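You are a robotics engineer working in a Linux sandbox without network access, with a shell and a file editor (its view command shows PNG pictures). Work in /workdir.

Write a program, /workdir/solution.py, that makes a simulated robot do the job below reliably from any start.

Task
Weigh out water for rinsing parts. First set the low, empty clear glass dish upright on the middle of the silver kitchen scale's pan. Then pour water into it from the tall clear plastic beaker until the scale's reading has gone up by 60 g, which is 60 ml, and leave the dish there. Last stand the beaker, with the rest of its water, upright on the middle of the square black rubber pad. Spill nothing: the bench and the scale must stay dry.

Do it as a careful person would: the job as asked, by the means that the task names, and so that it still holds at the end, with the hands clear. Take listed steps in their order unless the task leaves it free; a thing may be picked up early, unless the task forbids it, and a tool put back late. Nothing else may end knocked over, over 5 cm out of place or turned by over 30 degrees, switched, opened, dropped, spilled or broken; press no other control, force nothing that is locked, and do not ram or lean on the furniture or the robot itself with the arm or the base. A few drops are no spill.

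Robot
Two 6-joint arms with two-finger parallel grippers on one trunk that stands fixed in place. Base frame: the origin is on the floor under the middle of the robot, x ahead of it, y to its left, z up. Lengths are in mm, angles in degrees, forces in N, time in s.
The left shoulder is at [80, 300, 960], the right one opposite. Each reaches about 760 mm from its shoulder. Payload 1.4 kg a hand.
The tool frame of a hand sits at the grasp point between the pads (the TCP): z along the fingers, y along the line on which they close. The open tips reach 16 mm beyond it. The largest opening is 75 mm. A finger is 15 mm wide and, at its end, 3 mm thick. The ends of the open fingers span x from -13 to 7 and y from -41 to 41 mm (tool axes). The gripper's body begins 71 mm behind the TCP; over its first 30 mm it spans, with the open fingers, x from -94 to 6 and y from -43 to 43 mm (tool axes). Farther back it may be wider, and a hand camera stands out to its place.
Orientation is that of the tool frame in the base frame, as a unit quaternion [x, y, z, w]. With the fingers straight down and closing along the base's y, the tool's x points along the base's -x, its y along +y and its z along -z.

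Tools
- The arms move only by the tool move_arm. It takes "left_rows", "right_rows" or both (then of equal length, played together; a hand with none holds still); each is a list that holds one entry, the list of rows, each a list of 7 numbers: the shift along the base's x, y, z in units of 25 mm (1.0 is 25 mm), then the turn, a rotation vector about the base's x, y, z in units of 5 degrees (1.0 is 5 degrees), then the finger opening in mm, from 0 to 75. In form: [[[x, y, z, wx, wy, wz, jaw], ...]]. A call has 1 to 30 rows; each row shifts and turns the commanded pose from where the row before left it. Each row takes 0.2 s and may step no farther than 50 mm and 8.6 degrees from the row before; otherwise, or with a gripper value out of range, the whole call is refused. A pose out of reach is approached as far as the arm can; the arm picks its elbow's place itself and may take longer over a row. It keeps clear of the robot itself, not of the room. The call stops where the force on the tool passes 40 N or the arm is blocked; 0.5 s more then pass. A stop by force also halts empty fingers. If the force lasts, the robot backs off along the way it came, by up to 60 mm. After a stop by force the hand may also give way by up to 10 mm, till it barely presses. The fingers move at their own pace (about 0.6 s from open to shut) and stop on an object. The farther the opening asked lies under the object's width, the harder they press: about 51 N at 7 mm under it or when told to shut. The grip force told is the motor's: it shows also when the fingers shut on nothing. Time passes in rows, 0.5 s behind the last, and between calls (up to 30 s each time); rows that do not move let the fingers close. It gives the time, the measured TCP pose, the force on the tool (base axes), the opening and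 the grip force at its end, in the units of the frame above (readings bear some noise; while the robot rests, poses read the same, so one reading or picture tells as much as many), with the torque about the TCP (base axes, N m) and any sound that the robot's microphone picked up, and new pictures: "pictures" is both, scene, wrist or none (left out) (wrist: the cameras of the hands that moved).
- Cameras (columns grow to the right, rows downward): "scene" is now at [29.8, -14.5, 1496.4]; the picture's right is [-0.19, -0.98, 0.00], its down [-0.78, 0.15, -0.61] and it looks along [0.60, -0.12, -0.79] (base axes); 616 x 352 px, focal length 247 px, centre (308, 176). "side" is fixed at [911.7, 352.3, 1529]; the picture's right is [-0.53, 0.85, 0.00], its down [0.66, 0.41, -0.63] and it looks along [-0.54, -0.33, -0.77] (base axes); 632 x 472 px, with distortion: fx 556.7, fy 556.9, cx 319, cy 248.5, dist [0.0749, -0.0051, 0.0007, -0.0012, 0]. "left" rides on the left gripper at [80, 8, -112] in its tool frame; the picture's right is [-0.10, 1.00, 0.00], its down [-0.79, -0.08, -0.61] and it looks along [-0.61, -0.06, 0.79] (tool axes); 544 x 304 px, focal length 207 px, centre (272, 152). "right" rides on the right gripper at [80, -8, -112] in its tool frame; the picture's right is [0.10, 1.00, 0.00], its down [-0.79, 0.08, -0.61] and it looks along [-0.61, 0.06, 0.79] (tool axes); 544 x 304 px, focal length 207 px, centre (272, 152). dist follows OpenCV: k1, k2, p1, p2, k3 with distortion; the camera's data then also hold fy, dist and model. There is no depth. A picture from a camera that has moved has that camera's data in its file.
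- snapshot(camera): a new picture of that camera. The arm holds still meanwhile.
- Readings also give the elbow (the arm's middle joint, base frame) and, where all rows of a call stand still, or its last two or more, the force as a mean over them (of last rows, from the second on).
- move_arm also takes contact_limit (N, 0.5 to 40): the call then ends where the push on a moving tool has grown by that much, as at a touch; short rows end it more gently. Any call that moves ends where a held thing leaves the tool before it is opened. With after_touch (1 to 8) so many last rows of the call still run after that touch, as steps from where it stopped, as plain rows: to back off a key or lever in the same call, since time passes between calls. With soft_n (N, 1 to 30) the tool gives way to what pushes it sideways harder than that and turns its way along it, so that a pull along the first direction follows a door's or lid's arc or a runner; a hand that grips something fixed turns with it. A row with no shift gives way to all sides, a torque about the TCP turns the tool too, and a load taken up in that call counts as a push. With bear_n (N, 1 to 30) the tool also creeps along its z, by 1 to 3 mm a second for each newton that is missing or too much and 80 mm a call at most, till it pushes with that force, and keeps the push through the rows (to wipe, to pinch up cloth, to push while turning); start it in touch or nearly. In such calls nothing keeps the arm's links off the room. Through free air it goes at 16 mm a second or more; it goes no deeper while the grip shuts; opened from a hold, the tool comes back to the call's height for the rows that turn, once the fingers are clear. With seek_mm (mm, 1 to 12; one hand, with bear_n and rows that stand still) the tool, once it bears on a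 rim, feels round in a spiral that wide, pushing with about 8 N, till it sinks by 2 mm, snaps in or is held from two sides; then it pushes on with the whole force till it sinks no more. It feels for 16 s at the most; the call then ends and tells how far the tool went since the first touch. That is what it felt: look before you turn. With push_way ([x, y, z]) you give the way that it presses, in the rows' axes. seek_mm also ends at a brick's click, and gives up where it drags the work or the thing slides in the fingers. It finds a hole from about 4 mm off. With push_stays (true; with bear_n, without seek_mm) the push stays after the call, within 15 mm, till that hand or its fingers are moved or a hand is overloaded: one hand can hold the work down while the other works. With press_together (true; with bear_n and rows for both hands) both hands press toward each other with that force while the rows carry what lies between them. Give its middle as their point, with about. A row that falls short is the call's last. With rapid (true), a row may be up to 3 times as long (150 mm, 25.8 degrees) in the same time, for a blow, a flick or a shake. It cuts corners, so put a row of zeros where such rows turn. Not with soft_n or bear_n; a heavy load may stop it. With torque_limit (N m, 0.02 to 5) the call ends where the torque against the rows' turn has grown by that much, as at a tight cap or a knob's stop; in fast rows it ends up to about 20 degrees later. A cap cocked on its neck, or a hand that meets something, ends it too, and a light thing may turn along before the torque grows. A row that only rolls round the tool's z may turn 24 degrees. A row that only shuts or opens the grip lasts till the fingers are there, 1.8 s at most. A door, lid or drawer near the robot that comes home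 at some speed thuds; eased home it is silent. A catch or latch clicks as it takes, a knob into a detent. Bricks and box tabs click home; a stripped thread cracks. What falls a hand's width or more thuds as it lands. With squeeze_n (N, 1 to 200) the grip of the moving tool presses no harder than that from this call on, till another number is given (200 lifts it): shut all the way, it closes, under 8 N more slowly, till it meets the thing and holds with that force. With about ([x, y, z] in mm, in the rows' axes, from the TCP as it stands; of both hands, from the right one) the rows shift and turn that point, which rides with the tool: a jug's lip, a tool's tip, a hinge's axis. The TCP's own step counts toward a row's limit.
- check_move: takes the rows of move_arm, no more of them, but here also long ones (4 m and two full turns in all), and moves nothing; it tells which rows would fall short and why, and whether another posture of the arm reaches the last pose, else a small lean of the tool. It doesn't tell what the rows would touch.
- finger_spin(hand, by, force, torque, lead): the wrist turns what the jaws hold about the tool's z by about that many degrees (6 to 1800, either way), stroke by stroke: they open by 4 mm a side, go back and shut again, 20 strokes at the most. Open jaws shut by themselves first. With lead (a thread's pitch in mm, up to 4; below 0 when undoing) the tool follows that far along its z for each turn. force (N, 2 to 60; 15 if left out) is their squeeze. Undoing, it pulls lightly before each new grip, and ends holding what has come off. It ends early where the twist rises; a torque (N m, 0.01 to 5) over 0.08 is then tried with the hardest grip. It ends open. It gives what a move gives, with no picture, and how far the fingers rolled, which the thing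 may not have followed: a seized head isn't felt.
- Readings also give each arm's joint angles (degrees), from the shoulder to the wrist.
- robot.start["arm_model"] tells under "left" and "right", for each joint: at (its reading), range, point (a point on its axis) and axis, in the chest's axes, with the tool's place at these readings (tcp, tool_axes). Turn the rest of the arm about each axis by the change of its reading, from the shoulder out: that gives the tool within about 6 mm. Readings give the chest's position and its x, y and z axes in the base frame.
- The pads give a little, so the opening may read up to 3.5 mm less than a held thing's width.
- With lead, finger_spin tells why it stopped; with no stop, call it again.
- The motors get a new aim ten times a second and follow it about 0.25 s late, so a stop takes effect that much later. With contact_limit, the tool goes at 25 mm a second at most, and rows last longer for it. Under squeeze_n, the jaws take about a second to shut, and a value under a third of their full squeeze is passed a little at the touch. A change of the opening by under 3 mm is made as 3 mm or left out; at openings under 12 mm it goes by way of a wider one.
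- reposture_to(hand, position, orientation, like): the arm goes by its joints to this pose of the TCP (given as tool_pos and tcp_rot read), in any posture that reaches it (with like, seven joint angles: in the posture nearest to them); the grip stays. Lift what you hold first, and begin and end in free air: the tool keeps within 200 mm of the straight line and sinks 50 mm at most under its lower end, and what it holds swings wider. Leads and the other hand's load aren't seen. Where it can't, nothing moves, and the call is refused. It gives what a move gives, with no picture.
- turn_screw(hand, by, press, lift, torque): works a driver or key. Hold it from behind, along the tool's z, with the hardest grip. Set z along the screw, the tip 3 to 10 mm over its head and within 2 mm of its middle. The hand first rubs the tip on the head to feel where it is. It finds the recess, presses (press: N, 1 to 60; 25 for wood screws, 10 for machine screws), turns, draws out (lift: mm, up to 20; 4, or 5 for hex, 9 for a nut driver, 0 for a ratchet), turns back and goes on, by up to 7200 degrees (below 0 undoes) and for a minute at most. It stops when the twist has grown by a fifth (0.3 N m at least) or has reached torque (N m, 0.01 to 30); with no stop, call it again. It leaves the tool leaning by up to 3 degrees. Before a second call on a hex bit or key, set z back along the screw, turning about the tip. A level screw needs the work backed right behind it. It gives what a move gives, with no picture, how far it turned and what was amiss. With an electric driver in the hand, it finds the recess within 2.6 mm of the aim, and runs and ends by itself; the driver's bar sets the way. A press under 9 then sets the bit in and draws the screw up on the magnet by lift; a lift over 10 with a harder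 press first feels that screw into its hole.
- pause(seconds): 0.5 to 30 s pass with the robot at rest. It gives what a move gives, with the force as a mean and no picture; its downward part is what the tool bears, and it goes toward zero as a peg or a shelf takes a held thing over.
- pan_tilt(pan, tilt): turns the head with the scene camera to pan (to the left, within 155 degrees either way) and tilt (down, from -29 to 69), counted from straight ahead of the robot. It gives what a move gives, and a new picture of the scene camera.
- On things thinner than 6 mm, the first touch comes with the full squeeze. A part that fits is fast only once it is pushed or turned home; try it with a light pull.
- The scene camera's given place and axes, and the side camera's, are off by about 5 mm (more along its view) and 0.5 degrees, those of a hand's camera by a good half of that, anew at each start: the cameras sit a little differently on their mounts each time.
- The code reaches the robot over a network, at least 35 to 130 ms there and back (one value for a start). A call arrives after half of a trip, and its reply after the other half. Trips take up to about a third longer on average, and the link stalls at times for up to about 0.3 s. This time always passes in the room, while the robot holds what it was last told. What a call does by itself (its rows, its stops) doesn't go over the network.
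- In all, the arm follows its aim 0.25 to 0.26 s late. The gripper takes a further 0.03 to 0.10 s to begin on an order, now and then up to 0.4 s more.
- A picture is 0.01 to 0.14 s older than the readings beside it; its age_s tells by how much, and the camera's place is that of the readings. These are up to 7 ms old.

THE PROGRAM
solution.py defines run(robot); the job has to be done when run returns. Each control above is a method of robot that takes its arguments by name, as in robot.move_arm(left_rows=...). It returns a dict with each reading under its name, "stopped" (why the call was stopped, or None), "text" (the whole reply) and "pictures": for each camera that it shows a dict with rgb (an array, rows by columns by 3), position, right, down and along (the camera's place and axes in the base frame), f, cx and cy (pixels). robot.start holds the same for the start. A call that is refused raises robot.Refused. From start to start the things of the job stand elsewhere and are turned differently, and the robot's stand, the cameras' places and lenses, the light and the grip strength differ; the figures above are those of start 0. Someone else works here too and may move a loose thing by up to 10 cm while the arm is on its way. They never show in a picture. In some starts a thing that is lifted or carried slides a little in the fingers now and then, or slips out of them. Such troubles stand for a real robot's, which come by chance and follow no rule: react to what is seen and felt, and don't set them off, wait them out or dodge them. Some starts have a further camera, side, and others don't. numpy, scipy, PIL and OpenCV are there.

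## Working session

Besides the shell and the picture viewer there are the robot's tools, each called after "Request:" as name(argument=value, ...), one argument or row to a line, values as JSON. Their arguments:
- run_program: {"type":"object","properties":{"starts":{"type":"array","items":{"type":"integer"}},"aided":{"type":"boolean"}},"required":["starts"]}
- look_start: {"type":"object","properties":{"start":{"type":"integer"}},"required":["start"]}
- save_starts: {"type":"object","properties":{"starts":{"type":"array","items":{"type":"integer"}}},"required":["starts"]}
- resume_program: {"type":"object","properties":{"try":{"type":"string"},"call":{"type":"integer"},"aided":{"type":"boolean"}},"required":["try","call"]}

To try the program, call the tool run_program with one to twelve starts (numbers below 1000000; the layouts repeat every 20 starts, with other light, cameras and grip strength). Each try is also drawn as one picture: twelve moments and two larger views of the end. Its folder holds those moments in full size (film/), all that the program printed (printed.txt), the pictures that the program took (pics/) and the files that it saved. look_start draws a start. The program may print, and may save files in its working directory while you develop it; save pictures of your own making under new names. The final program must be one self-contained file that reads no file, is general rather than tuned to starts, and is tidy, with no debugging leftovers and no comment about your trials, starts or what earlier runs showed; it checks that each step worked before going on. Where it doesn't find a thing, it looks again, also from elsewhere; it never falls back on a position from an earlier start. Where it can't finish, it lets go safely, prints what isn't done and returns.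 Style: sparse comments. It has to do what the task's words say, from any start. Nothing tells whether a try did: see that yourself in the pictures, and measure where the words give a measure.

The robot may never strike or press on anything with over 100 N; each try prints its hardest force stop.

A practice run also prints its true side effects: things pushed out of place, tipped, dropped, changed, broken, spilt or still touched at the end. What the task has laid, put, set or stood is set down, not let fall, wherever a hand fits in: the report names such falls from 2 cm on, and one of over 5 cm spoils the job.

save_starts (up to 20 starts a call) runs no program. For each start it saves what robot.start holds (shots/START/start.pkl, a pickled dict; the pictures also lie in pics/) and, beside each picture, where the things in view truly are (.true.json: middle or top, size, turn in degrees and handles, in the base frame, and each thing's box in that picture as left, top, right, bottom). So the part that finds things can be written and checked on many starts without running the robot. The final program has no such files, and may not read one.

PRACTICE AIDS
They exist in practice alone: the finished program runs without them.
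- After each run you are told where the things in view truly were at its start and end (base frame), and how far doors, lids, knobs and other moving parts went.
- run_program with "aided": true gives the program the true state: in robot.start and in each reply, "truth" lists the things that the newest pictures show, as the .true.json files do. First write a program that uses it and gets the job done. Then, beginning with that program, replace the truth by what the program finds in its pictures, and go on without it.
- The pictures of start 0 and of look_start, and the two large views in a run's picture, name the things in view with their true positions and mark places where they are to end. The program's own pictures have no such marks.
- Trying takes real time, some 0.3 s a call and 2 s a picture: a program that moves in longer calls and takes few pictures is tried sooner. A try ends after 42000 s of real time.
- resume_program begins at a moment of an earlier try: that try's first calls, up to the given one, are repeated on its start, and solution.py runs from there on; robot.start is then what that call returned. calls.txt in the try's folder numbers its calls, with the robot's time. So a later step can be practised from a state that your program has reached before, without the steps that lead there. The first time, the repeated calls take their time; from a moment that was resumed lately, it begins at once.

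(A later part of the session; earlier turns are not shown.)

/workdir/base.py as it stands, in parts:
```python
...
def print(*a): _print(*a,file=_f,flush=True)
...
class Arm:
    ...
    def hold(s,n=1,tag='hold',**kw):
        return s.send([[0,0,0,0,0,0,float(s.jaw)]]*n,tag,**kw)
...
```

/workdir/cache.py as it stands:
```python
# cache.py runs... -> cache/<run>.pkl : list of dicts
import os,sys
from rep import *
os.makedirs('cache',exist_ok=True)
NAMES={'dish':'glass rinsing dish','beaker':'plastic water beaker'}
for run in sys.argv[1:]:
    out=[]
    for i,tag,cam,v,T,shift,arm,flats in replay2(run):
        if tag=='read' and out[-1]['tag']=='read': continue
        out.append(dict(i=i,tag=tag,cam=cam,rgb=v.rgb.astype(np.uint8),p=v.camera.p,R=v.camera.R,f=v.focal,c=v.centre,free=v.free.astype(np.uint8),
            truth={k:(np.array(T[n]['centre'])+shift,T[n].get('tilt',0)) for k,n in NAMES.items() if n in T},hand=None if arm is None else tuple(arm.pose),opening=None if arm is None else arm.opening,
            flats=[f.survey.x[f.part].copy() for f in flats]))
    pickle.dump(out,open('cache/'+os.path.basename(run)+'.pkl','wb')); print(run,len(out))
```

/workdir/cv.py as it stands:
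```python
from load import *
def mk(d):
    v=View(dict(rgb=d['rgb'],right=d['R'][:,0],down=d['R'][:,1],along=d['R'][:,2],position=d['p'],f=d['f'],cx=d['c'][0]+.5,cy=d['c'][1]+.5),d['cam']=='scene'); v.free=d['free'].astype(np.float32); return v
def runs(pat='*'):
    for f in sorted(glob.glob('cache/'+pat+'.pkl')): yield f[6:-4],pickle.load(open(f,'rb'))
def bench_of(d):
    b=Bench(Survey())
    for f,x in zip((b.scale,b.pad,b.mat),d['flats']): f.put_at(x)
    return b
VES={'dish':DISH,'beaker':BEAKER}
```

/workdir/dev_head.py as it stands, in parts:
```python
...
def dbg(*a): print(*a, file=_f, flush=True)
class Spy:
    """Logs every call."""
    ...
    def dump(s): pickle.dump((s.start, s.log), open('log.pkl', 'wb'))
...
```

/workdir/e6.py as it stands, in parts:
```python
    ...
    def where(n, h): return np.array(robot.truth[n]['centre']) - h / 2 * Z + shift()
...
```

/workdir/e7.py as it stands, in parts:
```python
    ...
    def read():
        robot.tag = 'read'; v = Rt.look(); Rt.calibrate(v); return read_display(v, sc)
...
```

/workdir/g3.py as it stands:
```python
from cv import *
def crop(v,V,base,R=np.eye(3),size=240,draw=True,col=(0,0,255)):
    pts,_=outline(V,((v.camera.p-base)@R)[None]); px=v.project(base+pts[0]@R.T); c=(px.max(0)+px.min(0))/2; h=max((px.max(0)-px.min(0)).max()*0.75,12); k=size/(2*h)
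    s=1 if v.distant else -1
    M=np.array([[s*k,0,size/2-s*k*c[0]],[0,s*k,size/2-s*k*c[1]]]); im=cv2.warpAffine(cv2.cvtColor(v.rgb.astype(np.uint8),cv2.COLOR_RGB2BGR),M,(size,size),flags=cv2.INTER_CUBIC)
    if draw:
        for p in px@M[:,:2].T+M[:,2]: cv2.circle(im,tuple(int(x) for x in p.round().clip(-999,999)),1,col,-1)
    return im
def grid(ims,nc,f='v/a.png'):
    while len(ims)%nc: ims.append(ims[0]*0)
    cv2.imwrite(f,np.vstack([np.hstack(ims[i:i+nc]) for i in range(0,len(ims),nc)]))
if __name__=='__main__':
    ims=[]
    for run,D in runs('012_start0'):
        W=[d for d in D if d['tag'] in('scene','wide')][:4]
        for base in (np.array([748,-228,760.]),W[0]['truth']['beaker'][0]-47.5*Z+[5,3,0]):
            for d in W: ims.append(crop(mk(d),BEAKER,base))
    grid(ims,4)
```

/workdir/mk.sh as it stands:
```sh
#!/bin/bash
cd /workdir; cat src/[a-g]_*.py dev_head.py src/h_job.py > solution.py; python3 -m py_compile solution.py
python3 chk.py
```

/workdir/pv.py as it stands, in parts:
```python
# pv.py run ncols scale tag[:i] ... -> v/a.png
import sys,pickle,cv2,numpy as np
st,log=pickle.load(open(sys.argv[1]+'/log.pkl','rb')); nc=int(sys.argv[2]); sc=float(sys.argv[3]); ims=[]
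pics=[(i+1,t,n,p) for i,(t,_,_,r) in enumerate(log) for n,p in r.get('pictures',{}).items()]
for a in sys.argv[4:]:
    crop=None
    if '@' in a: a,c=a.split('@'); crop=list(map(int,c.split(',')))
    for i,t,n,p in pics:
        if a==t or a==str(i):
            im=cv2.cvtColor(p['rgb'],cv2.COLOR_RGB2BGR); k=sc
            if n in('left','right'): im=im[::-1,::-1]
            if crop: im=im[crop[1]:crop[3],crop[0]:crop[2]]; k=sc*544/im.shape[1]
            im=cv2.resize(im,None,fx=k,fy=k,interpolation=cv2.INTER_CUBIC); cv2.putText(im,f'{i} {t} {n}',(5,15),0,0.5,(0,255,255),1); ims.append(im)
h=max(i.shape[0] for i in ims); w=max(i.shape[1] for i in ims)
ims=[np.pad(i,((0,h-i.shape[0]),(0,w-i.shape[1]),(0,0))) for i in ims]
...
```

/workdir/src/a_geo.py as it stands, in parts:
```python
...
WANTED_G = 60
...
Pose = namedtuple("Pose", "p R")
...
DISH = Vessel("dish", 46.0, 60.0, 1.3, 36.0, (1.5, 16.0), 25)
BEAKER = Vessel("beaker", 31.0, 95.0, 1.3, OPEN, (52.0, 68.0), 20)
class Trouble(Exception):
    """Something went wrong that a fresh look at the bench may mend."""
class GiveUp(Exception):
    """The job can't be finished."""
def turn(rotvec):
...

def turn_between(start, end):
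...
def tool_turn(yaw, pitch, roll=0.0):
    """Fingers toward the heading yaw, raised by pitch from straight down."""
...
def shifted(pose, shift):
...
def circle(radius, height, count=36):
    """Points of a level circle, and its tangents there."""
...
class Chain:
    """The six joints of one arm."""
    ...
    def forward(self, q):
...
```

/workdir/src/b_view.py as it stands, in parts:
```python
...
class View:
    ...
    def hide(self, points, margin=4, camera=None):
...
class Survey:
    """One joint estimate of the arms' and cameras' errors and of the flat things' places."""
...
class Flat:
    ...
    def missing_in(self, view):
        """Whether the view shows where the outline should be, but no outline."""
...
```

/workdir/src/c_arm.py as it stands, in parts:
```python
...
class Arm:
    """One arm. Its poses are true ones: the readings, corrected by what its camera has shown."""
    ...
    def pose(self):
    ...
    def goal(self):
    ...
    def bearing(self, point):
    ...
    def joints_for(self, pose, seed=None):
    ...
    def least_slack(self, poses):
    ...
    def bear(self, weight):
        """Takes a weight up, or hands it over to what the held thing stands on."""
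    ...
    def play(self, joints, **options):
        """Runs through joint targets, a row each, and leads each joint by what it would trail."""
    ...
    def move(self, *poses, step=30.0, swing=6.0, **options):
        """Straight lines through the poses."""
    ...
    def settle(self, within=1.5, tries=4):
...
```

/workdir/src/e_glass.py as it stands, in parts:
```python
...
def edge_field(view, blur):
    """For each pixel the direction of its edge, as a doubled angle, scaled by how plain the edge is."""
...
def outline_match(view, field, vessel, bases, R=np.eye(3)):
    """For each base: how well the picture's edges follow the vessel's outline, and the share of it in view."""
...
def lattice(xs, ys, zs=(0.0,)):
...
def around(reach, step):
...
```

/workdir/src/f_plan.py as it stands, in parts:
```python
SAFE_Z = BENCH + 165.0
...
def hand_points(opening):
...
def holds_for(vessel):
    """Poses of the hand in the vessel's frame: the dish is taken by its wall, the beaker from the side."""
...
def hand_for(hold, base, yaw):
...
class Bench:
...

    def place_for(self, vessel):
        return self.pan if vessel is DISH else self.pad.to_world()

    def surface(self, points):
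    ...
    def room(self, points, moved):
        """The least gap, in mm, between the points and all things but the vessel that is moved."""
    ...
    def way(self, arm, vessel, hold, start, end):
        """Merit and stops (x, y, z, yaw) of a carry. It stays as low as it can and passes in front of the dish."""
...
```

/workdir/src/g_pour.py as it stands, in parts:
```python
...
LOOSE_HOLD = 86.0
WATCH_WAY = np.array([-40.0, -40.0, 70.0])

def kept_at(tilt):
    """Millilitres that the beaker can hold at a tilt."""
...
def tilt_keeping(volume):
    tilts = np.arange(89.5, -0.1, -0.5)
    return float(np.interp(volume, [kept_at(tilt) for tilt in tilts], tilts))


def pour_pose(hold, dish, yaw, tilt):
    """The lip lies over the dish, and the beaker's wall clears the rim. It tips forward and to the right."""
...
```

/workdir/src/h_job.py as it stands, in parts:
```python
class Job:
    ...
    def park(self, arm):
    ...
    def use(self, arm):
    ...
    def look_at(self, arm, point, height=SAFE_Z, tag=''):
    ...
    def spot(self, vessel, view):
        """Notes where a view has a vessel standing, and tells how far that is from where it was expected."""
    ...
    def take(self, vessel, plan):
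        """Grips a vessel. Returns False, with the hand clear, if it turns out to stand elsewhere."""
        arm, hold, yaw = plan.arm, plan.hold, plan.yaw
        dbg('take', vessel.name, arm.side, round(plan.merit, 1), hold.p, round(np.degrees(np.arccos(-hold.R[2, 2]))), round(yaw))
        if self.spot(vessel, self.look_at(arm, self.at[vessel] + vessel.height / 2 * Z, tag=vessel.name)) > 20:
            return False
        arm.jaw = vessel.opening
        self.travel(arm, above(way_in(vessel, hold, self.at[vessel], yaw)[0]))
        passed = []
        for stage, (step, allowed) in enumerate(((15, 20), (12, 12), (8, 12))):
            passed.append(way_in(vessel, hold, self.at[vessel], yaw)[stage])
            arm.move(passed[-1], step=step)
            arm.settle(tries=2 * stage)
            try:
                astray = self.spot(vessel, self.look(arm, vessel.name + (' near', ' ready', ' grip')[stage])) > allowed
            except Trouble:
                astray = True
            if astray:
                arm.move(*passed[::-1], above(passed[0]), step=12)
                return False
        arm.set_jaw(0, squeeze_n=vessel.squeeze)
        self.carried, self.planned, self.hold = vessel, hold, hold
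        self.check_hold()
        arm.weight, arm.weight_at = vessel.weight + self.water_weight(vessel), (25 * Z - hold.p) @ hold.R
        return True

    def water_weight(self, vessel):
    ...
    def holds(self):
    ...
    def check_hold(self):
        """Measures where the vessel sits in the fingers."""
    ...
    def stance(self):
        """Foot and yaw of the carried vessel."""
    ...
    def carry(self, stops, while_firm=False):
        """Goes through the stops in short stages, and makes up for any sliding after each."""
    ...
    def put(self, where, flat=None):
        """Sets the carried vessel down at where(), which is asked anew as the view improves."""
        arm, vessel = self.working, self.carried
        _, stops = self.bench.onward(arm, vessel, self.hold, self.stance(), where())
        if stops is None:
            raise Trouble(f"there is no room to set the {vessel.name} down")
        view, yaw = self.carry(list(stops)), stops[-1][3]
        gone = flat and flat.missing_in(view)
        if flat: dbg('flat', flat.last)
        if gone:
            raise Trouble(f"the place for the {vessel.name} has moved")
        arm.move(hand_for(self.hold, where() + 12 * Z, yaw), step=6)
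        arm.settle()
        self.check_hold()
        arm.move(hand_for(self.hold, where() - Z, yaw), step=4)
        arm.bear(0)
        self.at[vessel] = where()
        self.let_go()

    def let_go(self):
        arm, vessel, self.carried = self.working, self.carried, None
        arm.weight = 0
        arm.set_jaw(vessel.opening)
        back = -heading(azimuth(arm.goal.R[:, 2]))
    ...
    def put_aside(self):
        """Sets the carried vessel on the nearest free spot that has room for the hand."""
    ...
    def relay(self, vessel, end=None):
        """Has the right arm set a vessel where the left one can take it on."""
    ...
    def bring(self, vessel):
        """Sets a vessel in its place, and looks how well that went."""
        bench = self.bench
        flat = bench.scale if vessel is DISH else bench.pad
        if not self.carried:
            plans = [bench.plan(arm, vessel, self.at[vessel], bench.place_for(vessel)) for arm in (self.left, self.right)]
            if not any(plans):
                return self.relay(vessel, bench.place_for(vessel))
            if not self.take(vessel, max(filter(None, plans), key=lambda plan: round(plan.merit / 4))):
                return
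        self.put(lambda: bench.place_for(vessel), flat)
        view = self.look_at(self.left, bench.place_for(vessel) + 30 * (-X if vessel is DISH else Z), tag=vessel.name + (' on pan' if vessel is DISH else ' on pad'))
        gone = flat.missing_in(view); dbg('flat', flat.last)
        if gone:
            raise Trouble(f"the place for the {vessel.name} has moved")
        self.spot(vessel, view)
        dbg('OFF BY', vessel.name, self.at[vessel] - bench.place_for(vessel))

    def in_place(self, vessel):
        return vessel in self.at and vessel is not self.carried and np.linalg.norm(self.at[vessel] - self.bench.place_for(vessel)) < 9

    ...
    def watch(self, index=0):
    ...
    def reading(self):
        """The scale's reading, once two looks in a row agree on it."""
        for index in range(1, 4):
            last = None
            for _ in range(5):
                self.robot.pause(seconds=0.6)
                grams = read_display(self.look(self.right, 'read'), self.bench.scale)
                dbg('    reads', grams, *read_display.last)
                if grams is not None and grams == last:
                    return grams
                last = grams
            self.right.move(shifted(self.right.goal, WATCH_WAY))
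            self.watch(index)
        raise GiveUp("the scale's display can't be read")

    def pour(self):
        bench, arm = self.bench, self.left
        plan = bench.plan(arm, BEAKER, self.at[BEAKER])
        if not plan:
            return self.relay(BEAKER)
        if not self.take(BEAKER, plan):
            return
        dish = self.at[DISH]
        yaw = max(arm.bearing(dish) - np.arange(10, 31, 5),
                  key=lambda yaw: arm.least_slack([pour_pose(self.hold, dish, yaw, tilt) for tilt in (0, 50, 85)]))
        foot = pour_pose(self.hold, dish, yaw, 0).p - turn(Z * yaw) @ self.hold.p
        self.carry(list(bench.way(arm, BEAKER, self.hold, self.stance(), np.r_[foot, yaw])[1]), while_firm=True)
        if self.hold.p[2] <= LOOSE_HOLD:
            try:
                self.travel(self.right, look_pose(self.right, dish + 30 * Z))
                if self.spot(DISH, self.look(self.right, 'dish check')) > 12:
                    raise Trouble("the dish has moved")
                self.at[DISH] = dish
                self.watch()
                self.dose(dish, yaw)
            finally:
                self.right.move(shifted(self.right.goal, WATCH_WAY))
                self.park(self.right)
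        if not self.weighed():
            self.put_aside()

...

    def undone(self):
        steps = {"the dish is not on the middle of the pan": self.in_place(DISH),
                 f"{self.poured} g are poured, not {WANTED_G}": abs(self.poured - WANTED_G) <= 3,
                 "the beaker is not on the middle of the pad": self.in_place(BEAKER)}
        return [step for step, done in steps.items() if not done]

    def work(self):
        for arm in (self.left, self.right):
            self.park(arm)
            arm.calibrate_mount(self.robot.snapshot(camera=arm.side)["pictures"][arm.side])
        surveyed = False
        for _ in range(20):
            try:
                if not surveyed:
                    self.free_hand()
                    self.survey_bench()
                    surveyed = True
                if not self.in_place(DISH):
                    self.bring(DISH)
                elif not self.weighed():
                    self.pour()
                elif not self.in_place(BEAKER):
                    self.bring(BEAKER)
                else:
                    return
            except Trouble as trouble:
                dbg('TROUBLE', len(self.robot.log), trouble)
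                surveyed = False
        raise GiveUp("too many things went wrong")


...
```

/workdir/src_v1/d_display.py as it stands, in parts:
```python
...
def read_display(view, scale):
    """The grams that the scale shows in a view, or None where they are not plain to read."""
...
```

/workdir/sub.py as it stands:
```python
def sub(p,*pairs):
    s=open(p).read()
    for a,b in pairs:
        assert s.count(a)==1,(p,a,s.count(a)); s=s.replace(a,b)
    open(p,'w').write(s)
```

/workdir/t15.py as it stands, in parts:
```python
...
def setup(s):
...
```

```bash
cd /workdir; cat > tl.py <<'E'
# tl.py run first last side name : truth timeline
import pickle,sys
st,log=pickle.load(open(sys.argv[1]+'/log.pkl','rb')); a,b=int(sys.argv[2]),int(sys.argv[3]); s=sys.argv[4]
for i,(t,n,kw,r) in enumerate(log):
    if a<=i+1<=b:
        x=[(x['centre'],x['tilt']) for x in r.get('truth',[]) if any(k in x['name'] for k in sys.argv[5:])]
        rows=kw.get('left_rows',kw.get('right_rows',[[]]))[0]
        print(i+1,t[:10],n[:5],'L' if 'left_rows' in kw else 'R' if 'right_rows' in kw else '',len(rows),*([r['clock'],r[s+'_tool_pos'],r[s+'_ft_force'],r[s+'_gripper_width'],r[s+'_grasp_force']] if 'clock' in r else []),x)
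E
python3 tl.py runs/015_start2 205 212 right rinsing; python3 tl.py runs/015_start2 29 35 right rinsing;  python3 tl.py runs/015_start2 61 65 right rinsing; python3 tl.py runs/015_start2 93 97 right rinsing; python3 pv.py runs/015_start2 3 0.8 207 211 223
```

```text
205 beaker hel snaps  0 [([639.0, 79.0, 808.0], 0)]
206 beaker hel move_ R 14 297.0 [552.1, 23.6, 924.6] [-5.2, -5.0, 0.2] 75.0 0.1 [([639.0, 79.0, 808.0], 0)]
207 dish check snaps  0 [([639.0, 79.0, 808.0], 0)]
208 dish check move_ R 21 302.8 [447.8, 40.3, 924.4] [2.4, 1.0, -3.0] 4.9 0.6 [([575.0, 61.0, 808.0], 0)]
209 dish check move_ R 5 304.5 [492.0, 79.9, 855.0] [-2.6, -2.4, 3.5] 5.0 0.1 [([575.0, 61.0, 808.0], 0)]
210 dish check pause  0 305.7 [491.8, 80.1, 854.5] [-1.7, -3.1, 3.4] 5.0 0.0 [([575.0, 61.0, 808.0], 0)]
211 read snaps  0 [([575.0, 61.0, 808.0], 0)]
212 read pause  0 307.4 [491.8, 80.2, 854.5] [-1.5, -2.3, 2.0] 5.0 0.0 [([575.0, 61.0, 808.0], 0)]
29 dish ready move_ R 1 42.0 [665.8, -86.3, 810.9] [-1.0, -1.0, -1.2] 36.0 0.0 [([676.0, -130.0, 790.0], 0)]
30 dish grip snaps  0 [([676.0, -130.0, 790.0], 0)]
31 dish grip move_ R 3 45.5 [666.5, -86.1, 812.7] [-0.9, -0.4, 0.3] 5.6 26.1 [([675.0, -128.0, 791.0], 1)]
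32 dish held snaps  0 [([675.0, -128.0, 791.0], 1)]
33 dish held move_ R 5 47.9 [675.0, -83.0, 870.0] [1.4, 0.6, 0.2] 0.7 0.0 [([679.0, -113.0, 790.0], 0)]
34 dish held move_ R 4 49.3 [674.5, -83.2, 908.2] [1.7, 0.8, -2.6] 0.7 0.1 [([679.0, -113.0, 790.0], 0)]
35 dish held move_ R 1 50.3 [670.8, -85.3, 920.0] [10.7, 4.9, -0.8] 0.7 0.1 [([679.0, -113.0, 790.0], 0)]
61 dish grip snaps  0 [([679.0, -113.0, 790.0], 0)]
62 dish grip move_ R 3 92.6 [668.0, -73.1, 810.4] [4.6, 1.3, 0.1] 5.9 26.5 [([677.0, -114.0, 792.0], 2)]
63 dish held snaps  0 [([677.0, -114.0, 792.0], 2)]
64 dish held move_ R 5 95.0 [674.5, -71.8, 857.4] [2.1, 1.2, -0.2] 0.0 40.2 [([674.0, -108.0, 790.0], 0)]
65 dish held move_ R 4 96.5 [674.5, -72.6, 894.9] [-5.2, -2.8, -3.0] 0.0 40.6 [([674.0, -108.0, 790.0], 0)]
93 dish grip move_ R 3 140.2 [661.1, -69.8, 811.9] [-2.9, -1.0, 1.2] 6.2 31.6 [([672.0, -110.0, 790.0], 1)]
94 dish held snaps  0 [([672.0, -110.0, 790.0], 1)]
95 dish held move_ R 5 142.2 [661.7, -71.3, 842.5] [-1.9, -1.1, -3.6] 6.9 3.8 [([672.0, -108.0, 815.0], 6)]
96 dish held move_ R 1 143.5 [661.7, -65.8, 856.2] [-0.3, -0.3, -0.1] 0.7 0.0 [([684.0, -106.0, 790.0], 0)]
97 dish held move_ R 4 145.0 [661.3, -67.2, 893.0] [-1.8, 0.1, -1.6] 0.7 0.0 [([684.0, -106.0, 790.0], 0)]
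```

View /workdir/v/a.png

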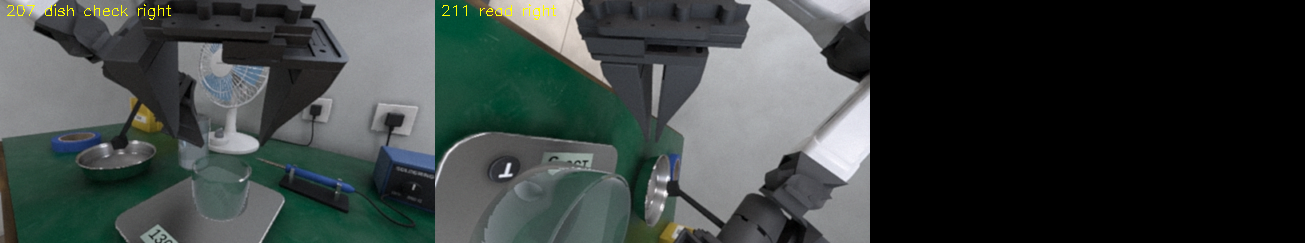

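```bash
cd /workdir; cat > t16.py <<'E'
from load import *
st,log=pickle.load(open('runs/015_start2/log.pkl','rb')); rb=types.SimpleNamespace(start=st); a=Arm(rb,'right',Survey())
q0=np.array(log[205][3]['right_joint angles'])[Chain.USED]; q1=np.array(log[207][3]['right_joint angles'])[Chain.USED]; print(q0,q1)
pts=hand_points(40); dish=np.array([639,79,778.])
for q in np.linspace(q0,q1,8):
    p=a.chain.forward(q); w=p.p+pts@p.R.T; g=np.maximum(np.linalg.norm((w-dish)[:,:2],axis=1)-46,w[:,2]-838)
    print(p.p,'gap',g.min().round(),'lowest',w[:,2].min().round())
print(log[207][3]['text'][:200]); print([ (r['left_tool_pos'],[x['centre'] for x in r['truth'] if 'beaker' in x['name']]) for _,_,_,r in (log[205],log[207])])
E
python3 t16.py
```

```text
[33.4 48.9 53.8 38.1 90.6  1.3] [  39.    28.1  134.   -56.3   69.  -106.6]
[552.   23.4 924.3] gap 69.0 lowest 907.0
[555.7  32.5 908.9] gap 52.0 lowest 890.0
[554.9  39.8 897.3] gap 47.0 lowest 875.0
[548.6  45.3 890.7] gap 49.0 lowest 866.0
[535.5  48.6 890. ] gap 54.0 lowest 863.0
[514.8  49.3 895.5] gap 65.0 lowest 868.0
[485.6  46.7 907. ] gap 89.0 lowest 880.0
[447.7  39.9 923.8] gap 134.0 lowest 884.0
clock: 302.8
left_tool_pos: [668.9, 172.5, 865.4]
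left_tcp_rot: [0.328, 0.782, -0.222, 0.482]
left_ft_force: [-4.2, 0.1, -0.6]
left_ft_torque: [0.01, 0.01, 0.04]
left_gripper_width: 61.2
left_grasp_fo
[([668.8, 171.8, 865.7], [[668.0, 170.0, 847.0]]), ([668.9, 172.5, 865.4], [[668.0, 171.0, 847.0]])]
```

```bash
cd /workdir; python3 cache.py runs/015_start2 >/dev/null; cat > g6.py <<'E'
from cv import *
from g3 import crop,grid
ims=[]
for run,D in runs(sys.argv[1] if len(sys.argv)>1 else '01*'):
    for d in D:
        if not d['tag'].startswith('beaker') or d['truth']['beaker'][1]<20: continue
        v=mk(d); b=bench_of(d); tr=d['truth']['dish'][0]-30*Z; hand=Pose(*d['hand']); hold=holds_for(BEAKER)[1 if run<'015' else 0]; R=hand.R@hold.R.T; s=''
        for k in(0,1):
            if k: v.hide(d['truth']['beaker'][0]+np.vstack([circle(31,z)[0] for z in(-47,47)])@R.T,2)
            g=lattice(around(110,2),around(110,2)); bases=tr+g; bases[:,2]=b.surface(bases); m,seen=outline_match(v,edge_field(v,.7),DISH,bases); sc=m/np.maximum(seen,.5); near=np.linalg.norm(g,axis=1)
            i=np.where(near<10,sc,-1).argmax(); j=np.where(near>20,sc,-1).argmax(); s+=f' | {sc[i]:.2f} seen {seen[i]:.2f} {g[i,:2]} other {sc[j]:.2f} {g[j,:2]}'
        print(run,d['i'],d['truth']['beaker'][1],s); ims.append(crop(v,DISH,tr,size=200))
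grid(ims[4:12],8)
E
python3 g6.py
```

```text
012_start0 96 62  | 0.63 seen 0.67 [-2.  0.] other 0.32 [-94.   4.] | 0.82 seen 0.50 [-2. -2.] other 0.32 [-94.   4.]
012_start17 134 68  | 0.51 seen 0.60 [-2. -2.] other 0.28 [-48.  28.] | 0.60 seen 0.37 [-2. -2.] other 0.31 [-16.  38.]
012_start2 130 68  | 0.67 seen 0.64 [0. 0.] other 0.27 [-10.  46.] | 0.76 seen 0.54 [0. 0.] other 0.30 [-12.  46.]
012_start7 111 68  | 0.55 seen 0.57 [-2. -2.] other 0.27 [-62.  44.] | 0.60 seen 0.37 [-2.  0.] other 0.30 [-18.  40.]
013_start2 265 29  | 0.39 seen 0.86 [ 0. -2.] other 0.40 [-104. -100.] | 0.50 seen 0.61 [ 0. -2.] other 0.40 [-104. -100.]
013_start2 277 52  | 0.56 seen 0.82 [ 0. -2.] other 0.37 [-84. -40.] | 0.64 seen 0.72 [ 0. -2.] other 0.37 [-84. -40.]
013_start2 289 62  | 0.59 seen 0.71 [0. 0.] other 0.29 [-48.  42.] | 0.72 seen 0.55 [ 0. -2.] other 0.31 [-10.  40.]
013_start2 301 67  | 0.64 seen 0.62 [0. 0.] other 0.31 [-12.  42.] | 0.76 seen 0.44 [0. 0.] other 0.33 [-12.  42.]
013_start5 155 30  | 0.46 seen 0.90 [-2.  4.] other 0.41 [-106. -102.] | 0.59 seen 0.66 [-2.  4.] other 0.41 [-106. -102.]
013_start5 167 52  | 0.57 seen 0.80 [ 0. -2.] other 0.35 [-82. -42.] | 0.59 seen 0.75 [0. 0.] other 0.35 [-82. -42.]
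013_start5 178 62  | 0.63 seen 0.67 [-2. -2.] other 0.34 [-16.  38.] | 0.80 seen 0.51 [ 0. -2.] other 0.36 [-16.  38.]
013_start5 190 68  | 0.68 seen 0.60 [-2. -2.] other 0.34 [-18.  38.] | 0.78 seen 0.47 [-2. -2.] other 0.35 [-16.  38.]
013_start5 202 67  | 0.70 seen 0.59 [-2. -2.] other 0.32 [-16.  38.] | 0.78 seen 0.46 [-2. -2.] other 0.33 [-16.  38.]
013_start7 85 29  | 0.45 seen 0.90 [-2.  2.] other 0.34 [90. 30.] | 0.56 seen 0.66 [-2.  0.] other 0.34 [-106. -104.]
013_start7 97 52  | 0.50 seen 0.81 [-2. -2.] other 0.43 [-82. -42.] | 0.60 seen 0.65 [2. 0.] other 0.43 [-82. -42.]
013_start7 109 62  | 0.57 seen 0.68 [-2. -2.] other 0.34 [-16.  40.] | 0.77 seen 0.51 [ 0. -2.] other 0.36 [-16.  40.]
013_start7 120 67  | 0.65 seen 0.66 [ 0. -2.] other 0.36 [-48.  38.] | 0.75 seen 0.55 [ 0. -2.] other 0.36 [-48.  38.]
```

View /workdir/v/a.png

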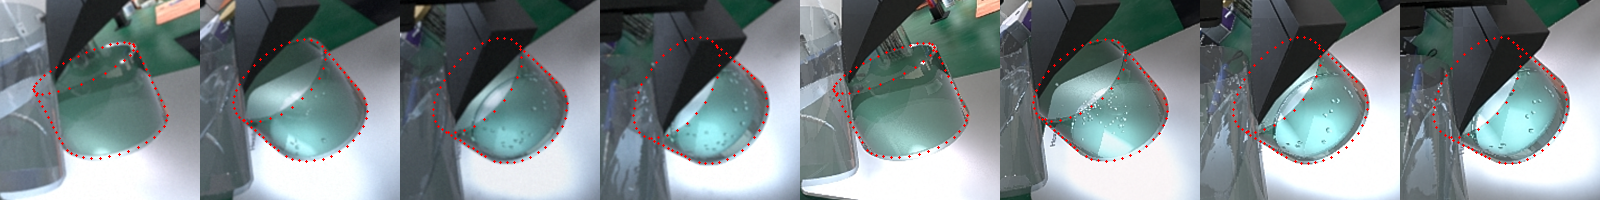

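```bash
cd /workdir; python3 - <<'E'
from sub import sub
p='src/h_job.py'; s=open(p).read()
a=s.index("        view = self.look_at(self.left, bench.place_for(vessel) + 30"); b=s.index("    def in_place")
s=s[:a]+'''        self.inspect(vessel)

    def inspect(self, *vessels):
        """Looks from above where vessels stand that should be in their places."""
        bench = self.bench
        middle = np.mean([bench.place_for(vessel) for vessel in vessels], 0)
        view = self.look_at(self.left, middle + 15 * Z, SAFE_Z + 50 * (len(vessels) - 1), tag=' '.join(v.name for v in vessels) + ' placed')
        for vessel in vessels:
            gone = bench.flat_for(vessel).missing_in(view); dbg('flat', bench.flat_for(vessel).last)
            if gone:
                raise Trouble(f"the place for the {vessel.name} has moved")
            self.spot(vessel, view)
            dbg('OFF BY', vessel.name, self.at[vessel] - bench.place_for(vessel))
        dbg('shows', read_display(view, bench.scale))

'''+s[b:]
a=s.index("    def pour(self):"); b=s.index("    def undone")
s=s[:a]+'''    def weigh(self):
        grams = self.reading()
        if self.empty_reading is None:
            self.empty_reading = grams
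        gain = grams - self.empty_reading - self.poured
        self.poured += gain
        self.volume += gain * (1 - DIP_SHARE) / DIP_SHARE
        self.left.weight = BEAKER.weight + self.water_weight(BEAKER)
        return gain

    def weighed(self):
        return self.poured >= WANTED_G - 1

    def pour(self):
        bench, arm = self.bench, self.left
        plan = bench.plan(arm, BEAKER, self.at[BEAKER])
        if not plan:
            return self.relay(BEAKER)
        if not self.take(BEAKER, plan):
            return
        dish = self.at[DISH]
        yaw = max(arm.bearing(dish) - np.arange(10, 31, 5),
                  key=lambda yaw: arm.least_slack([pour_pose(self.hold, dish, yaw, tilt) for tilt in (0, 50, 85)]))
        foot = pour_pose(self.hold, dish, yaw, 0).p - turn(Z * yaw) @ self.hold.p
        self.carry(list(bench.way(arm, BEAKER, self.hold, self.stance(), np.r_[foot, yaw])[1]), while_firm=True)
        if self.hold.p[2] <= LOOSE_HOLD:
            try:
                self.watch()
                self.dose(dish, yaw)
            finally:
                self.right.move(shifted(self.right.goal, WATCH_WAY))
                self.park(self.right)
        if not self.weighed():
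            self.put_aside()

    def dose(self, dish, yaw):
        """Pours in brisk dips, since a slow trickle runs down the beaker's wall, and weighs after each."""
        arm, tilt = self.left, 0.0

        def tilts(start, end, pace):
            angles = np.linspace(start, end, int(np.ceil(abs(end - start) / pace)) + 1)
            return [pour_pose(self.hold, dish, yaw, angle) for angle in angles]

        self.weigh()
        try:
            while not self.weighed():
                missing = WANTED_G - self.poured
                portion = min(missing if missing < 10 else 0.85 * missing, 40)
                rest, peak = tilt_keeping(self.volume + 25), tilt_keeping(self.volume - BRIM_ML - portion / DIP_SHARE)
                if self.volume <= kept_at(STEEPEST) + BRIM_ML + 1:
                    raise GiveUp("the beaker has too little water")
                arm.move(*tilts(tilt, rest, 4))
                tilt = rest
                if self.spot(DISH, self.check_hold()) > 10:
                    raise Trouble("the dish has moved")
                self.at[DISH] = dish
                if self.hold.p[2] > LOOSE_HOLD:
                    break
                arm.move(*tilts(rest, rest, 1))
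                arm.settle(1.0)
                rise = [pour_pose(self.hold, dish, yaw, angle) for angle in np.arange(peak, rest, -3)[::-1]]
                self.volume = kept_at(peak) + BRIM_ML
                arm.play([arm.joints_for(pose, arm.q) for pose in [*rise, *tilts(peak, rest, 6)]])
                gain = self.weigh()
                dbg('pulse', round(rest, 1), round(peak, 1), 'kept', round(kept_at(peak), 1), 'aim', round(portion), 'gain', gain, 'sum', self.poured, 'err', arm.pose.p - arm.goal.p, turn_between(arm.goal.R, arm.pose.R))
        finally:
            if self.holds():
                arm.move(*tilts(tilt, 0, 5))
        self.weigh()
        dbg('POURED', self.poured)

    # The whole job

    def free_hand(self):
        if self.carried and self.holds():
            self.put_aside()
        elif self.carried:
            self.carried, self.working.weight = None, 0
            self.working.move(shifted(self.working.goal, 40 * Z), step=10)

    def withdraw(self):
        """Leaves nothing in the hands, and the hands clear."""
        try:
            self.free_hand()
        except Trouble:
            if self.carried and self.holds():
                here = self.stance()
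                here[2] = self.bench.surface(here[:3])
                self.release(here[:3], here[3])
        self.use(None)

'''+s[b:]
a=s.index("                else:\n                    return\n            except Trouble")
s=s[:a]+'''                else:
                    self.inspect(DISH, BEAKER)
                    if self.in_place(DISH) and self.in_place(BEAKER):
                        return
            except Trouble as trouble:
                dbg('TROUBLE', len(self.robot.log), trouble)
                surveyed = False
        raise GiveUp("too many things went wrong")


def run(robot):
    robot = Spy(robot)
    job = Job(robot)
    try:
        job.work()
    except Exception as reason:
        import traceback; dbg(traceback.format_exc()); print('FAILED')
        job.withdraw()
    finally:
        dbg('UNDONE', job.undone())
        robot.dump()
'''
open(p,'w').write(s)
sub(p,('''        arm.move(hand_for(self.hold, where() - Z, yaw), step=4)
        arm.bear(0)
        self.at[vessel] = where()
        self.let_go()

    def let_go(self):
        arm, vessel, self.carried = self.working, self.carried, None
        arm.weight = 0
''','''        self.release(where(), yaw)

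    def release(self, base, yaw):
        """Lowers the carried vessel until its stand bears it, lets go and draws back."""
        arm, vessel = self.working, self.carried
        arm.move(hand_for(self.hold, base - Z, yaw), step=4)
        arm.bear(0)
        self.at[vessel], self.carried = base, None
'''),
("        flat = bench.scale if vessel is DISH else bench.pad\n",""),
("self.put(lambda: bench.place_for(vessel), flat)","self.put(lambda: bench.place_for(vessel), bench.flat_for(vessel))"),
('''raise GiveUp("the scale's display can't be read")''','''raise Trouble("the scale's display can't be read")'''),
("for _ in range(20):","for _ in range(24):"),
)
sub('src/f_plan.py',("    def place_for(self","    def flat_for(self, vessel):\n        return self.scale if vessel is DISH else self.pad\n\n    def place_for(self"))
sub('src/g_pour.py',("WATCH_WAY = ","# A dip gives this share of the water that stands over the lip, less what the brim holds back.\nDIP_SHARE, BRIM_ML = 0.68, 6.0\nSTEEPEST = 88.0\nWATCH_WAY = "),("np.arange(89.5, -0.1, -0.5)","np.arange(STEEPEST, -0.1, -0.5)"))
sub('sm.py',("if l.startswith(('TROUBLE','aside','POURED','OFF BY','UNDONE','   !')) or 'Error' in l or 'GiveUp' in l: out.append(re.sub(r'\\s+',' ',l)[:150])","if l.startswith(('TROUBLE','aside','POURED','OFF BY','UNDONE','shows')) or (l.startswith('   !') and 'left the tool' not in l) or 'Error' in l or 'GiveUp:' in l: out.append(re.sub(r'\\s+',' ',re.sub('stopped in row.*?: |; the commanded.*','',l))[:110])"))
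E
./mk.sh; python3 - <<'E'
from t15 import *
a,r,b=setup(17); b.at[DISH]=dish=b.pan; yaw=a.bearing(dish)-20; pts=hand_points(62)
for h in(53,80):
  hold=Pose(h*Z,tool_turn(0,62)); print([round(b.room(q.p+pts@q.R.T,BEAKER),1) for q in (pour_pose(hold,dish,yaw,t) for t in(0,15,30,40,50,60,70,80,85,88))], kept_at(80),kept_at(85),kept_at(88))
E
```

```text
undefined set() attrs set()
unused ['state'] ['X']
[np.float64(15.2), np.float64(10.6), np.float64(9.8), np.float64(10.4), np.float64(9.9), np.float64(10.8), np.float64(10.7), np.float64(10.9), np.float64(14.5), np.float64(16.7)] 23.619468689883263 8.451107438539362 2.085120864982995
[np.float64(25.3), np.float64(26.5), np.float64(29.7), np.float64(28.1), np.float64(27.3), np.float64(21.1), np.float64(17.4), np.float64(15.1), np.float64(16.9), np.float64(17.7)] 23.619468689883263 8.451107438539362 2.085120864982995
```

Request:
run_program(
  starts=[1,3,4,6],
  aided=true,
)

```text
start 1: the program ran to its end; ended at 199 s after 162 calls; force stops 0; side effects: none; picture: runs/016_start1/film.png
truly, at the start (base frame, mm): glass rinsing dish middle [623.0, -22.0, 790.0], turned 177.0 degrees; kitchen scale pan top [588.0, 130.0, 778.0], turned -90.0 degrees; plastic water beaker middle [428.0, -225.0, 808.0], turned -150.0 degrees; black rubber pad middle [460.0, -50.0, 760.0], turned 180.0 degrees; kitchen scale tare button middle [484.0, 75.0, 779.0], slid to -0.0 (shut 0.0, open 2.0); kitchen scale middle [570.0, 130.0, 769.0], turned -90.0 degrees
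truly, at the end (base frame, mm): glass rinsing dish middle [592.0, 130.0, 808.0], turned -177.0 degrees; kitchen scale pan top [588.0, 130.0, 778.0], turned -90.0 degrees; plastic water beaker middle [458.0, -53.0, 809.0], turned -129.0 degrees; black rubber pad middle [460.0, -50.0, 760.0], turned 180.0 degrees; kitchen scale tare button middle [484.0, 75.0, 779.0], slid to -0.0 (shut 0.0, open 2.0); kitchen scale middle [570.0, 130.0, 769.0], turned -90.0 degrees; salmon soldering mat middle [475.0, -398.0, 761.0], turned 180.0 degrees; blue repaired board middle [500.0, -460.0, 764.0], turned -168.0 degrees; red precision screwdriver middle [647.0, -425.0, 819.0], turned 180.0 degrees; blue precision screwdriver middle [647.0, -453.0, 819.0], turned 180.0 degrees; yellow precision screwdriver middle [647.0, -481.0, 819.0], turned 180.0 degrees; yellow oil bottle middle [534.0, -618.0, 786.0], turned 180.0 degrees; black driver stand middle [645.0, -450.0, 781.0], turned 180.0 degrees; blue soldering iron middle [755.0, 48.0, 794.0], turned 180.0 degrees; glue bottle cap middle [631.0, -595.0, 824.0], turned 180.0 degrees; white flux paste tub middle [574.0, -602.0, 769.0], turned 152.0 degrees
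truly, parts that move: kitchen scale tare button slides from 0 (shut) to 2 (open) mm: -0 at the start, -0 to -0 on the way, -0 at the end; shallow bench drawer slides from 0 (shut) to 340 (open) mm: 0 at the start, 0 to 0 on the way, 0 at the end; top bench drawer slides from 0 (shut) to 340 (open) mm: 0 at the start, 0 to 0 on the way, 0 at the end; soldering heat knob turns from 0 (shut) to 90 (open) degrees: 0 at the start, 0 to 0 on the way, 0 at the end; desk fan speed dial turns from 0 (shut) to 120 (open) degrees: 0 at the start, 0 to 0 on the way, 0 at the end; desk fan vanes turns from 0 (shut) to 180 (open) degrees: -0 at the start, -0 to -0 on the way, -0 at the end; middle bench drawer slides from 0 (shut) to 340 (open) mm: 0 at the start, 0 to 0 on the way, 0 at the end

start 3: the program ran to its end; ended at 201 s after 167 calls; force stops 0; side effects: none; picture: runs/016_start3/film.png
truly, at the start (base frame, mm): glass rinsing dish middle [675.0, -37.0, 790.0], turned 72.0 degrees; kitchen scale pan top [638.0, 130.0, 778.0], turned -90.0 degrees; plastic water beaker middle [483.0, -185.0, 808.0], turned -21.0 degrees; black rubber pad middle [510.0, -50.0, 760.0], turned -180.0 degrees; kitchen scale tare button middle [534.0, 75.0, 779.0], slid to -0.0 (shut 0.0, open 2.0)
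truly, at the end (base frame, mm): glass rinsing dish middle [640.0, 132.0, 808.0], turned 52.0 degrees; kitchen scale pan top [638.0, 130.0, 778.0], turned -90.0 degrees; plastic water beaker middle [506.0, -50.0, 809.0], turned -11.0 degrees; black rubber pad middle [510.0, -50.0, 760.0], turned 180.0 degrees; kitchen scale tare button middle [534.0, 75.0, 779.0], slid to -0.0 (shut 0.0, open 2.0); kitchen scale middle [620.0, 130.0, 769.0], turned -90.0 degrees; square processor chip middle [480.0, -475.0, 763.0], turned -172.0 degrees; black memory chip middle [502.0, -454.0, 763.0], turned -149.0 degrees; salmon soldering mat middle [525.0, -398.0, 761.0], turned -180.0 degrees; blue repaired board middle [550.0, -460.0, 764.0], turned -168.0 degrees; cut shield lid middle [590.0, -450.0, 763.0], turned -103.0 degrees; yellow oil bottle cap middle [585.0, -618.0, 828.0], turned -180.0 degrees; red precision screwdriver middle [697.0, -424.0, 819.0], turned 180.0 degrees; blue precision screwdriver middle [697.0, -452.0, 819.0], turned 180.0 degrees; yellow precision screwdriver middle [697.0, -480.0, 819.0], turned 180.0 degrees; yellow oil bottle middle [585.0, -618.0, 786.0], turned -180.0 degrees
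truly, parts that move: kitchen scale tare button slides from 0 (shut) to 2 (open) mm: -0 at the start, -0 to -0 on the way, -0 at the end; soldering heat knob turns from 0 (shut) to 90 (open) degrees: 0 at the start, 0 to 0 on the way, 0 at the end; top bench drawer slides from 0 (shut) to 340 (open) mm: 0 at the start, 0 to 0 on the way, 0 at the end; desk fan speed dial turns from 0 (shut) to 120 (open) degrees: 0 at the start, 0 to 0 on the way, 0 at the end; desk fan vanes turns from 0 (shut) to 180 (open) degrees: -0 at the start, -0 to -0 on the way, -0 at the end; shallow bench drawer slides from 0 (shut) to 340 (open) mm: 0 at the start, 0 to 0 on the way, 0 at the end; middle bench drawer slides from 0 (shut) to 340 (open) mm: 0 at the start, 0 to 0 on the way, 0 at the end

start 4: the program ran to its end; ended at 177 s after 141 calls; force stops 0; side effects: none; picture: runs/016_start4/film.png
truly, at the start (base frame, mm): glass rinsing dish middle [640.0, -92.0, 790.0], turned -20.0 degrees; kitchen scale pan top [588.0, 80.0, 778.0], turned -90.0 degrees; plastic water beaker middle [416.0, -242.0, 808.0], turned 104.0 degrees; black rubber pad middle [460.0, -100.0, 760.0], turned 180.0 degrees; steel parts dish middle [540.0, 320.0, 781.0], turned 180.0 degrees; salmon soldering mat middle [475.0, -448.0, 761.0], turned 180.0 degrees; kitchen scale tare button middle [484.0, 25.0, 779.0], slid to -0.0 (shut 0.0, open 2.0); black memory chip middle [452.0, -504.0, 763.0], turned -149.0 degrees; square processor chip middle [430.0, -525.0, 763.0], turned -172.0 degrees; masking tape middle [520.0, 550.0, 772.0], turned 180.0 degrees; blue repaired board middle [500.0, -510.0, 764.0], turned -168.0 degrees; kitchen scale middle [570.0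, 80.0, 769.0], turned -90.0 degrees; cotton bud pot middle [700.0, -230.0, 807.0], turned 180.0 degrees; cut shield lid middle [540.0, -500.0, 763.0], turned -103.0 degrees
truly, at the end (base frame, mm): glass rinsing dish middle [589.0, 83.0, 808.0], turned -10.0 degrees; kitchen scale pan top [588.0, 80.0, 778.0], turned -90.0 degrees; plastic water beaker middle [459.0, -101.0, 809.0], turned 124.0 degrees; black rubber pad middle [460.0, -100.0, 760.0], turned 180.0 degrees; kitchen scale tare button middle [484.0, 25.0, 779.0], slid to -0.0 (shut 0.0, open 2.0); kitchen scale middle [570.0, 80.0, 769.0], turned -90.0 degrees; salmon soldering mat middle [475.0, -448.0, 761.0], turned 180.0 degrees; square processor chip middle [430.0, -525.0, 763.0], turned -172.0 degrees; blue repaired board middle [500.0, -510.0, 764.0], turned -168.0 degrees; cut shield lid middle [540.0, -500.0, 763.0], turned -103.0 degrees; red precision screwdriver middle [647.0, -475.0, 819.0], turned 180.0 degrees; blue precision screwdriver middle [647.0, -503.0, 819.0], turned 180.0 degrees; yellow precision screwdriver middle [647.0, -531.0, 819.0], turned 180.0 degrees; yellow oil bottle cap middle [534.0, -668.0, 828.0], turned 180.0 degrees; black driver stand middle [645.0, -500.0, 781.0], turned 180.0 degrees; steel parts dish middle [540.0, 320.0, 781.0], turned 180.0 degrees
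truly, parts that move: kitchen scale tare button slides from 0 (shut) to 2 (open) mm: -0 at the start, -0 to -0 on the way, -0 at the end; shallow bench drawer slides from 0 (shut) to 340 (open) mm: 0 at the start, 0 to 0 on the way, 0 at the end; soldering heat knob turns from 0 (shut) to 90 (open) degrees: 0 at the start, 0 to 0 on the way, 0 at the end; top bench drawer slides from 0 (shut) to 340 (open) mm: 0 at the start, 0 to 0 on the way, 0 at the end; desk fan speed dial turns from 0 (shut) to 120 (open) degrees: 0 at the start, 0 to 0 on the way, 0 at the end; desk fan vanes turns from 0 (shut) to 180 (open) degrees: -0 at the start, -0 to -0 on the way, -0 at the end; middle bench drawer slides from 0 (shut) to 340 (open) mm: 0 at the start, 0 to 0 on the way, 0 at the end

start 6: the program ran to its end; ended at 207 s after 162 calls; force stops 0; side effects: none; picture: runs/016_start6/film.png
truly, at the start (base frame, mm): glass rinsing dish middle [663.0, -77.0, 790.0], turned 169.0 degrees; kitchen scale pan top [638.0, 130.0, 778.0], turned -90.0 degrees; plastic water beaker middle [500.0, -230.0, 808.0], turned -62.0 degrees; black rubber pad middle [506.0, -63.0, 760.0], turned -91.0 degrees; steel parts dish middle [590.0, 370.0, 781.0], turned 180.0 degrees; kitchen scale tare button middle [534.0, 75.0, 779.0], slid to -0.0 (shut 0.0, open 2.0); kitchen scale middle [620.0, 130.0, 769.0], turned -90.0 degrees
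truly, at the end (base frame, mm): glass rinsing dish middle [639.0, 129.0, 808.0], turned 164.0 degrees; kitchen scale pan top [638.0, 130.0, 778.0], turned -90.0 degrees; plastic water beaker middle [503.0, -63.0, 809.0], turned -51.0 degrees; black rubber pad middle [506.0, -63.0, 760.0], turned -91.0 degrees; kitchen scale tare button middle [534.0, 75.0, 779.0], slid to -0.0 (shut 0.0, open 2.0); kitchen scale middle [620.0, 130.0, 769.0], turned -90.0 degrees; salmon soldering mat middle [525.0, -398.0, 761.0], turned -180.0 degrees; blue repaired board middle [550.0, -460.0, 764.0], turned -168.0 degrees; cut shield lid middle [590.0, -450.0, 763.0], turned -103.0 degrees; yellow oil bottle cap middle [585.0, -618.0, 828.0], turned -180.0 degrees; red precision screwdriver middle [697.0, -424.0, 819.0], turned 180.0 degrees; blue precision screwdriver middle [697.0, -452.0, 819.0], turned 180.0 degrees; yellow precision screwdriver middle [697.0, -480.0, 819.0], turned 180.0 degrees; yellow oil bottle middle [585.0, -618.0, 786.0], turned -180.0 degrees; blue soldering iron middle [805.0, 48.0, 794.0], turned 180.0 degrees; top bench drawer middle [629.0, 171.0, 646.0], slid to 0.0 (shut 0.0, open 340.0)
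truly, parts that move: kitchen scale tare button slides from 0 (shut) to 2 (open) mm: -0 at the start, -0 to -0 on the way, -0 at the end; shallow bench drawer slides from 0 (shut) to 340 (open) mm: 0 at the start, 0 to 0 on the way, 0 at the end; soldering heat knob turns from 0 (shut) to 90 (open) degrees: 0 at the start, 0 to 0 on the way, 0 at the end; top bench drawer slides from 0 (shut) to 340 (open) mm: 0 at the start, 0 to 0 on the way, 0 at the end; desk fan speed dial turns from 0 (shut) to 120 (open) degrees: 0 at the start, 0 to 0 on the way, 0 at the end; desk fan vanes turns from 0 (shut) to 180 (open) degrees: -0 at the start, -0 to -0 on the way, -0 at the end; middle bench drawer slides from 0 (shut) to 340 (open) mm: 0 at the start, 0 to 0 on the way, 0 at the end
```

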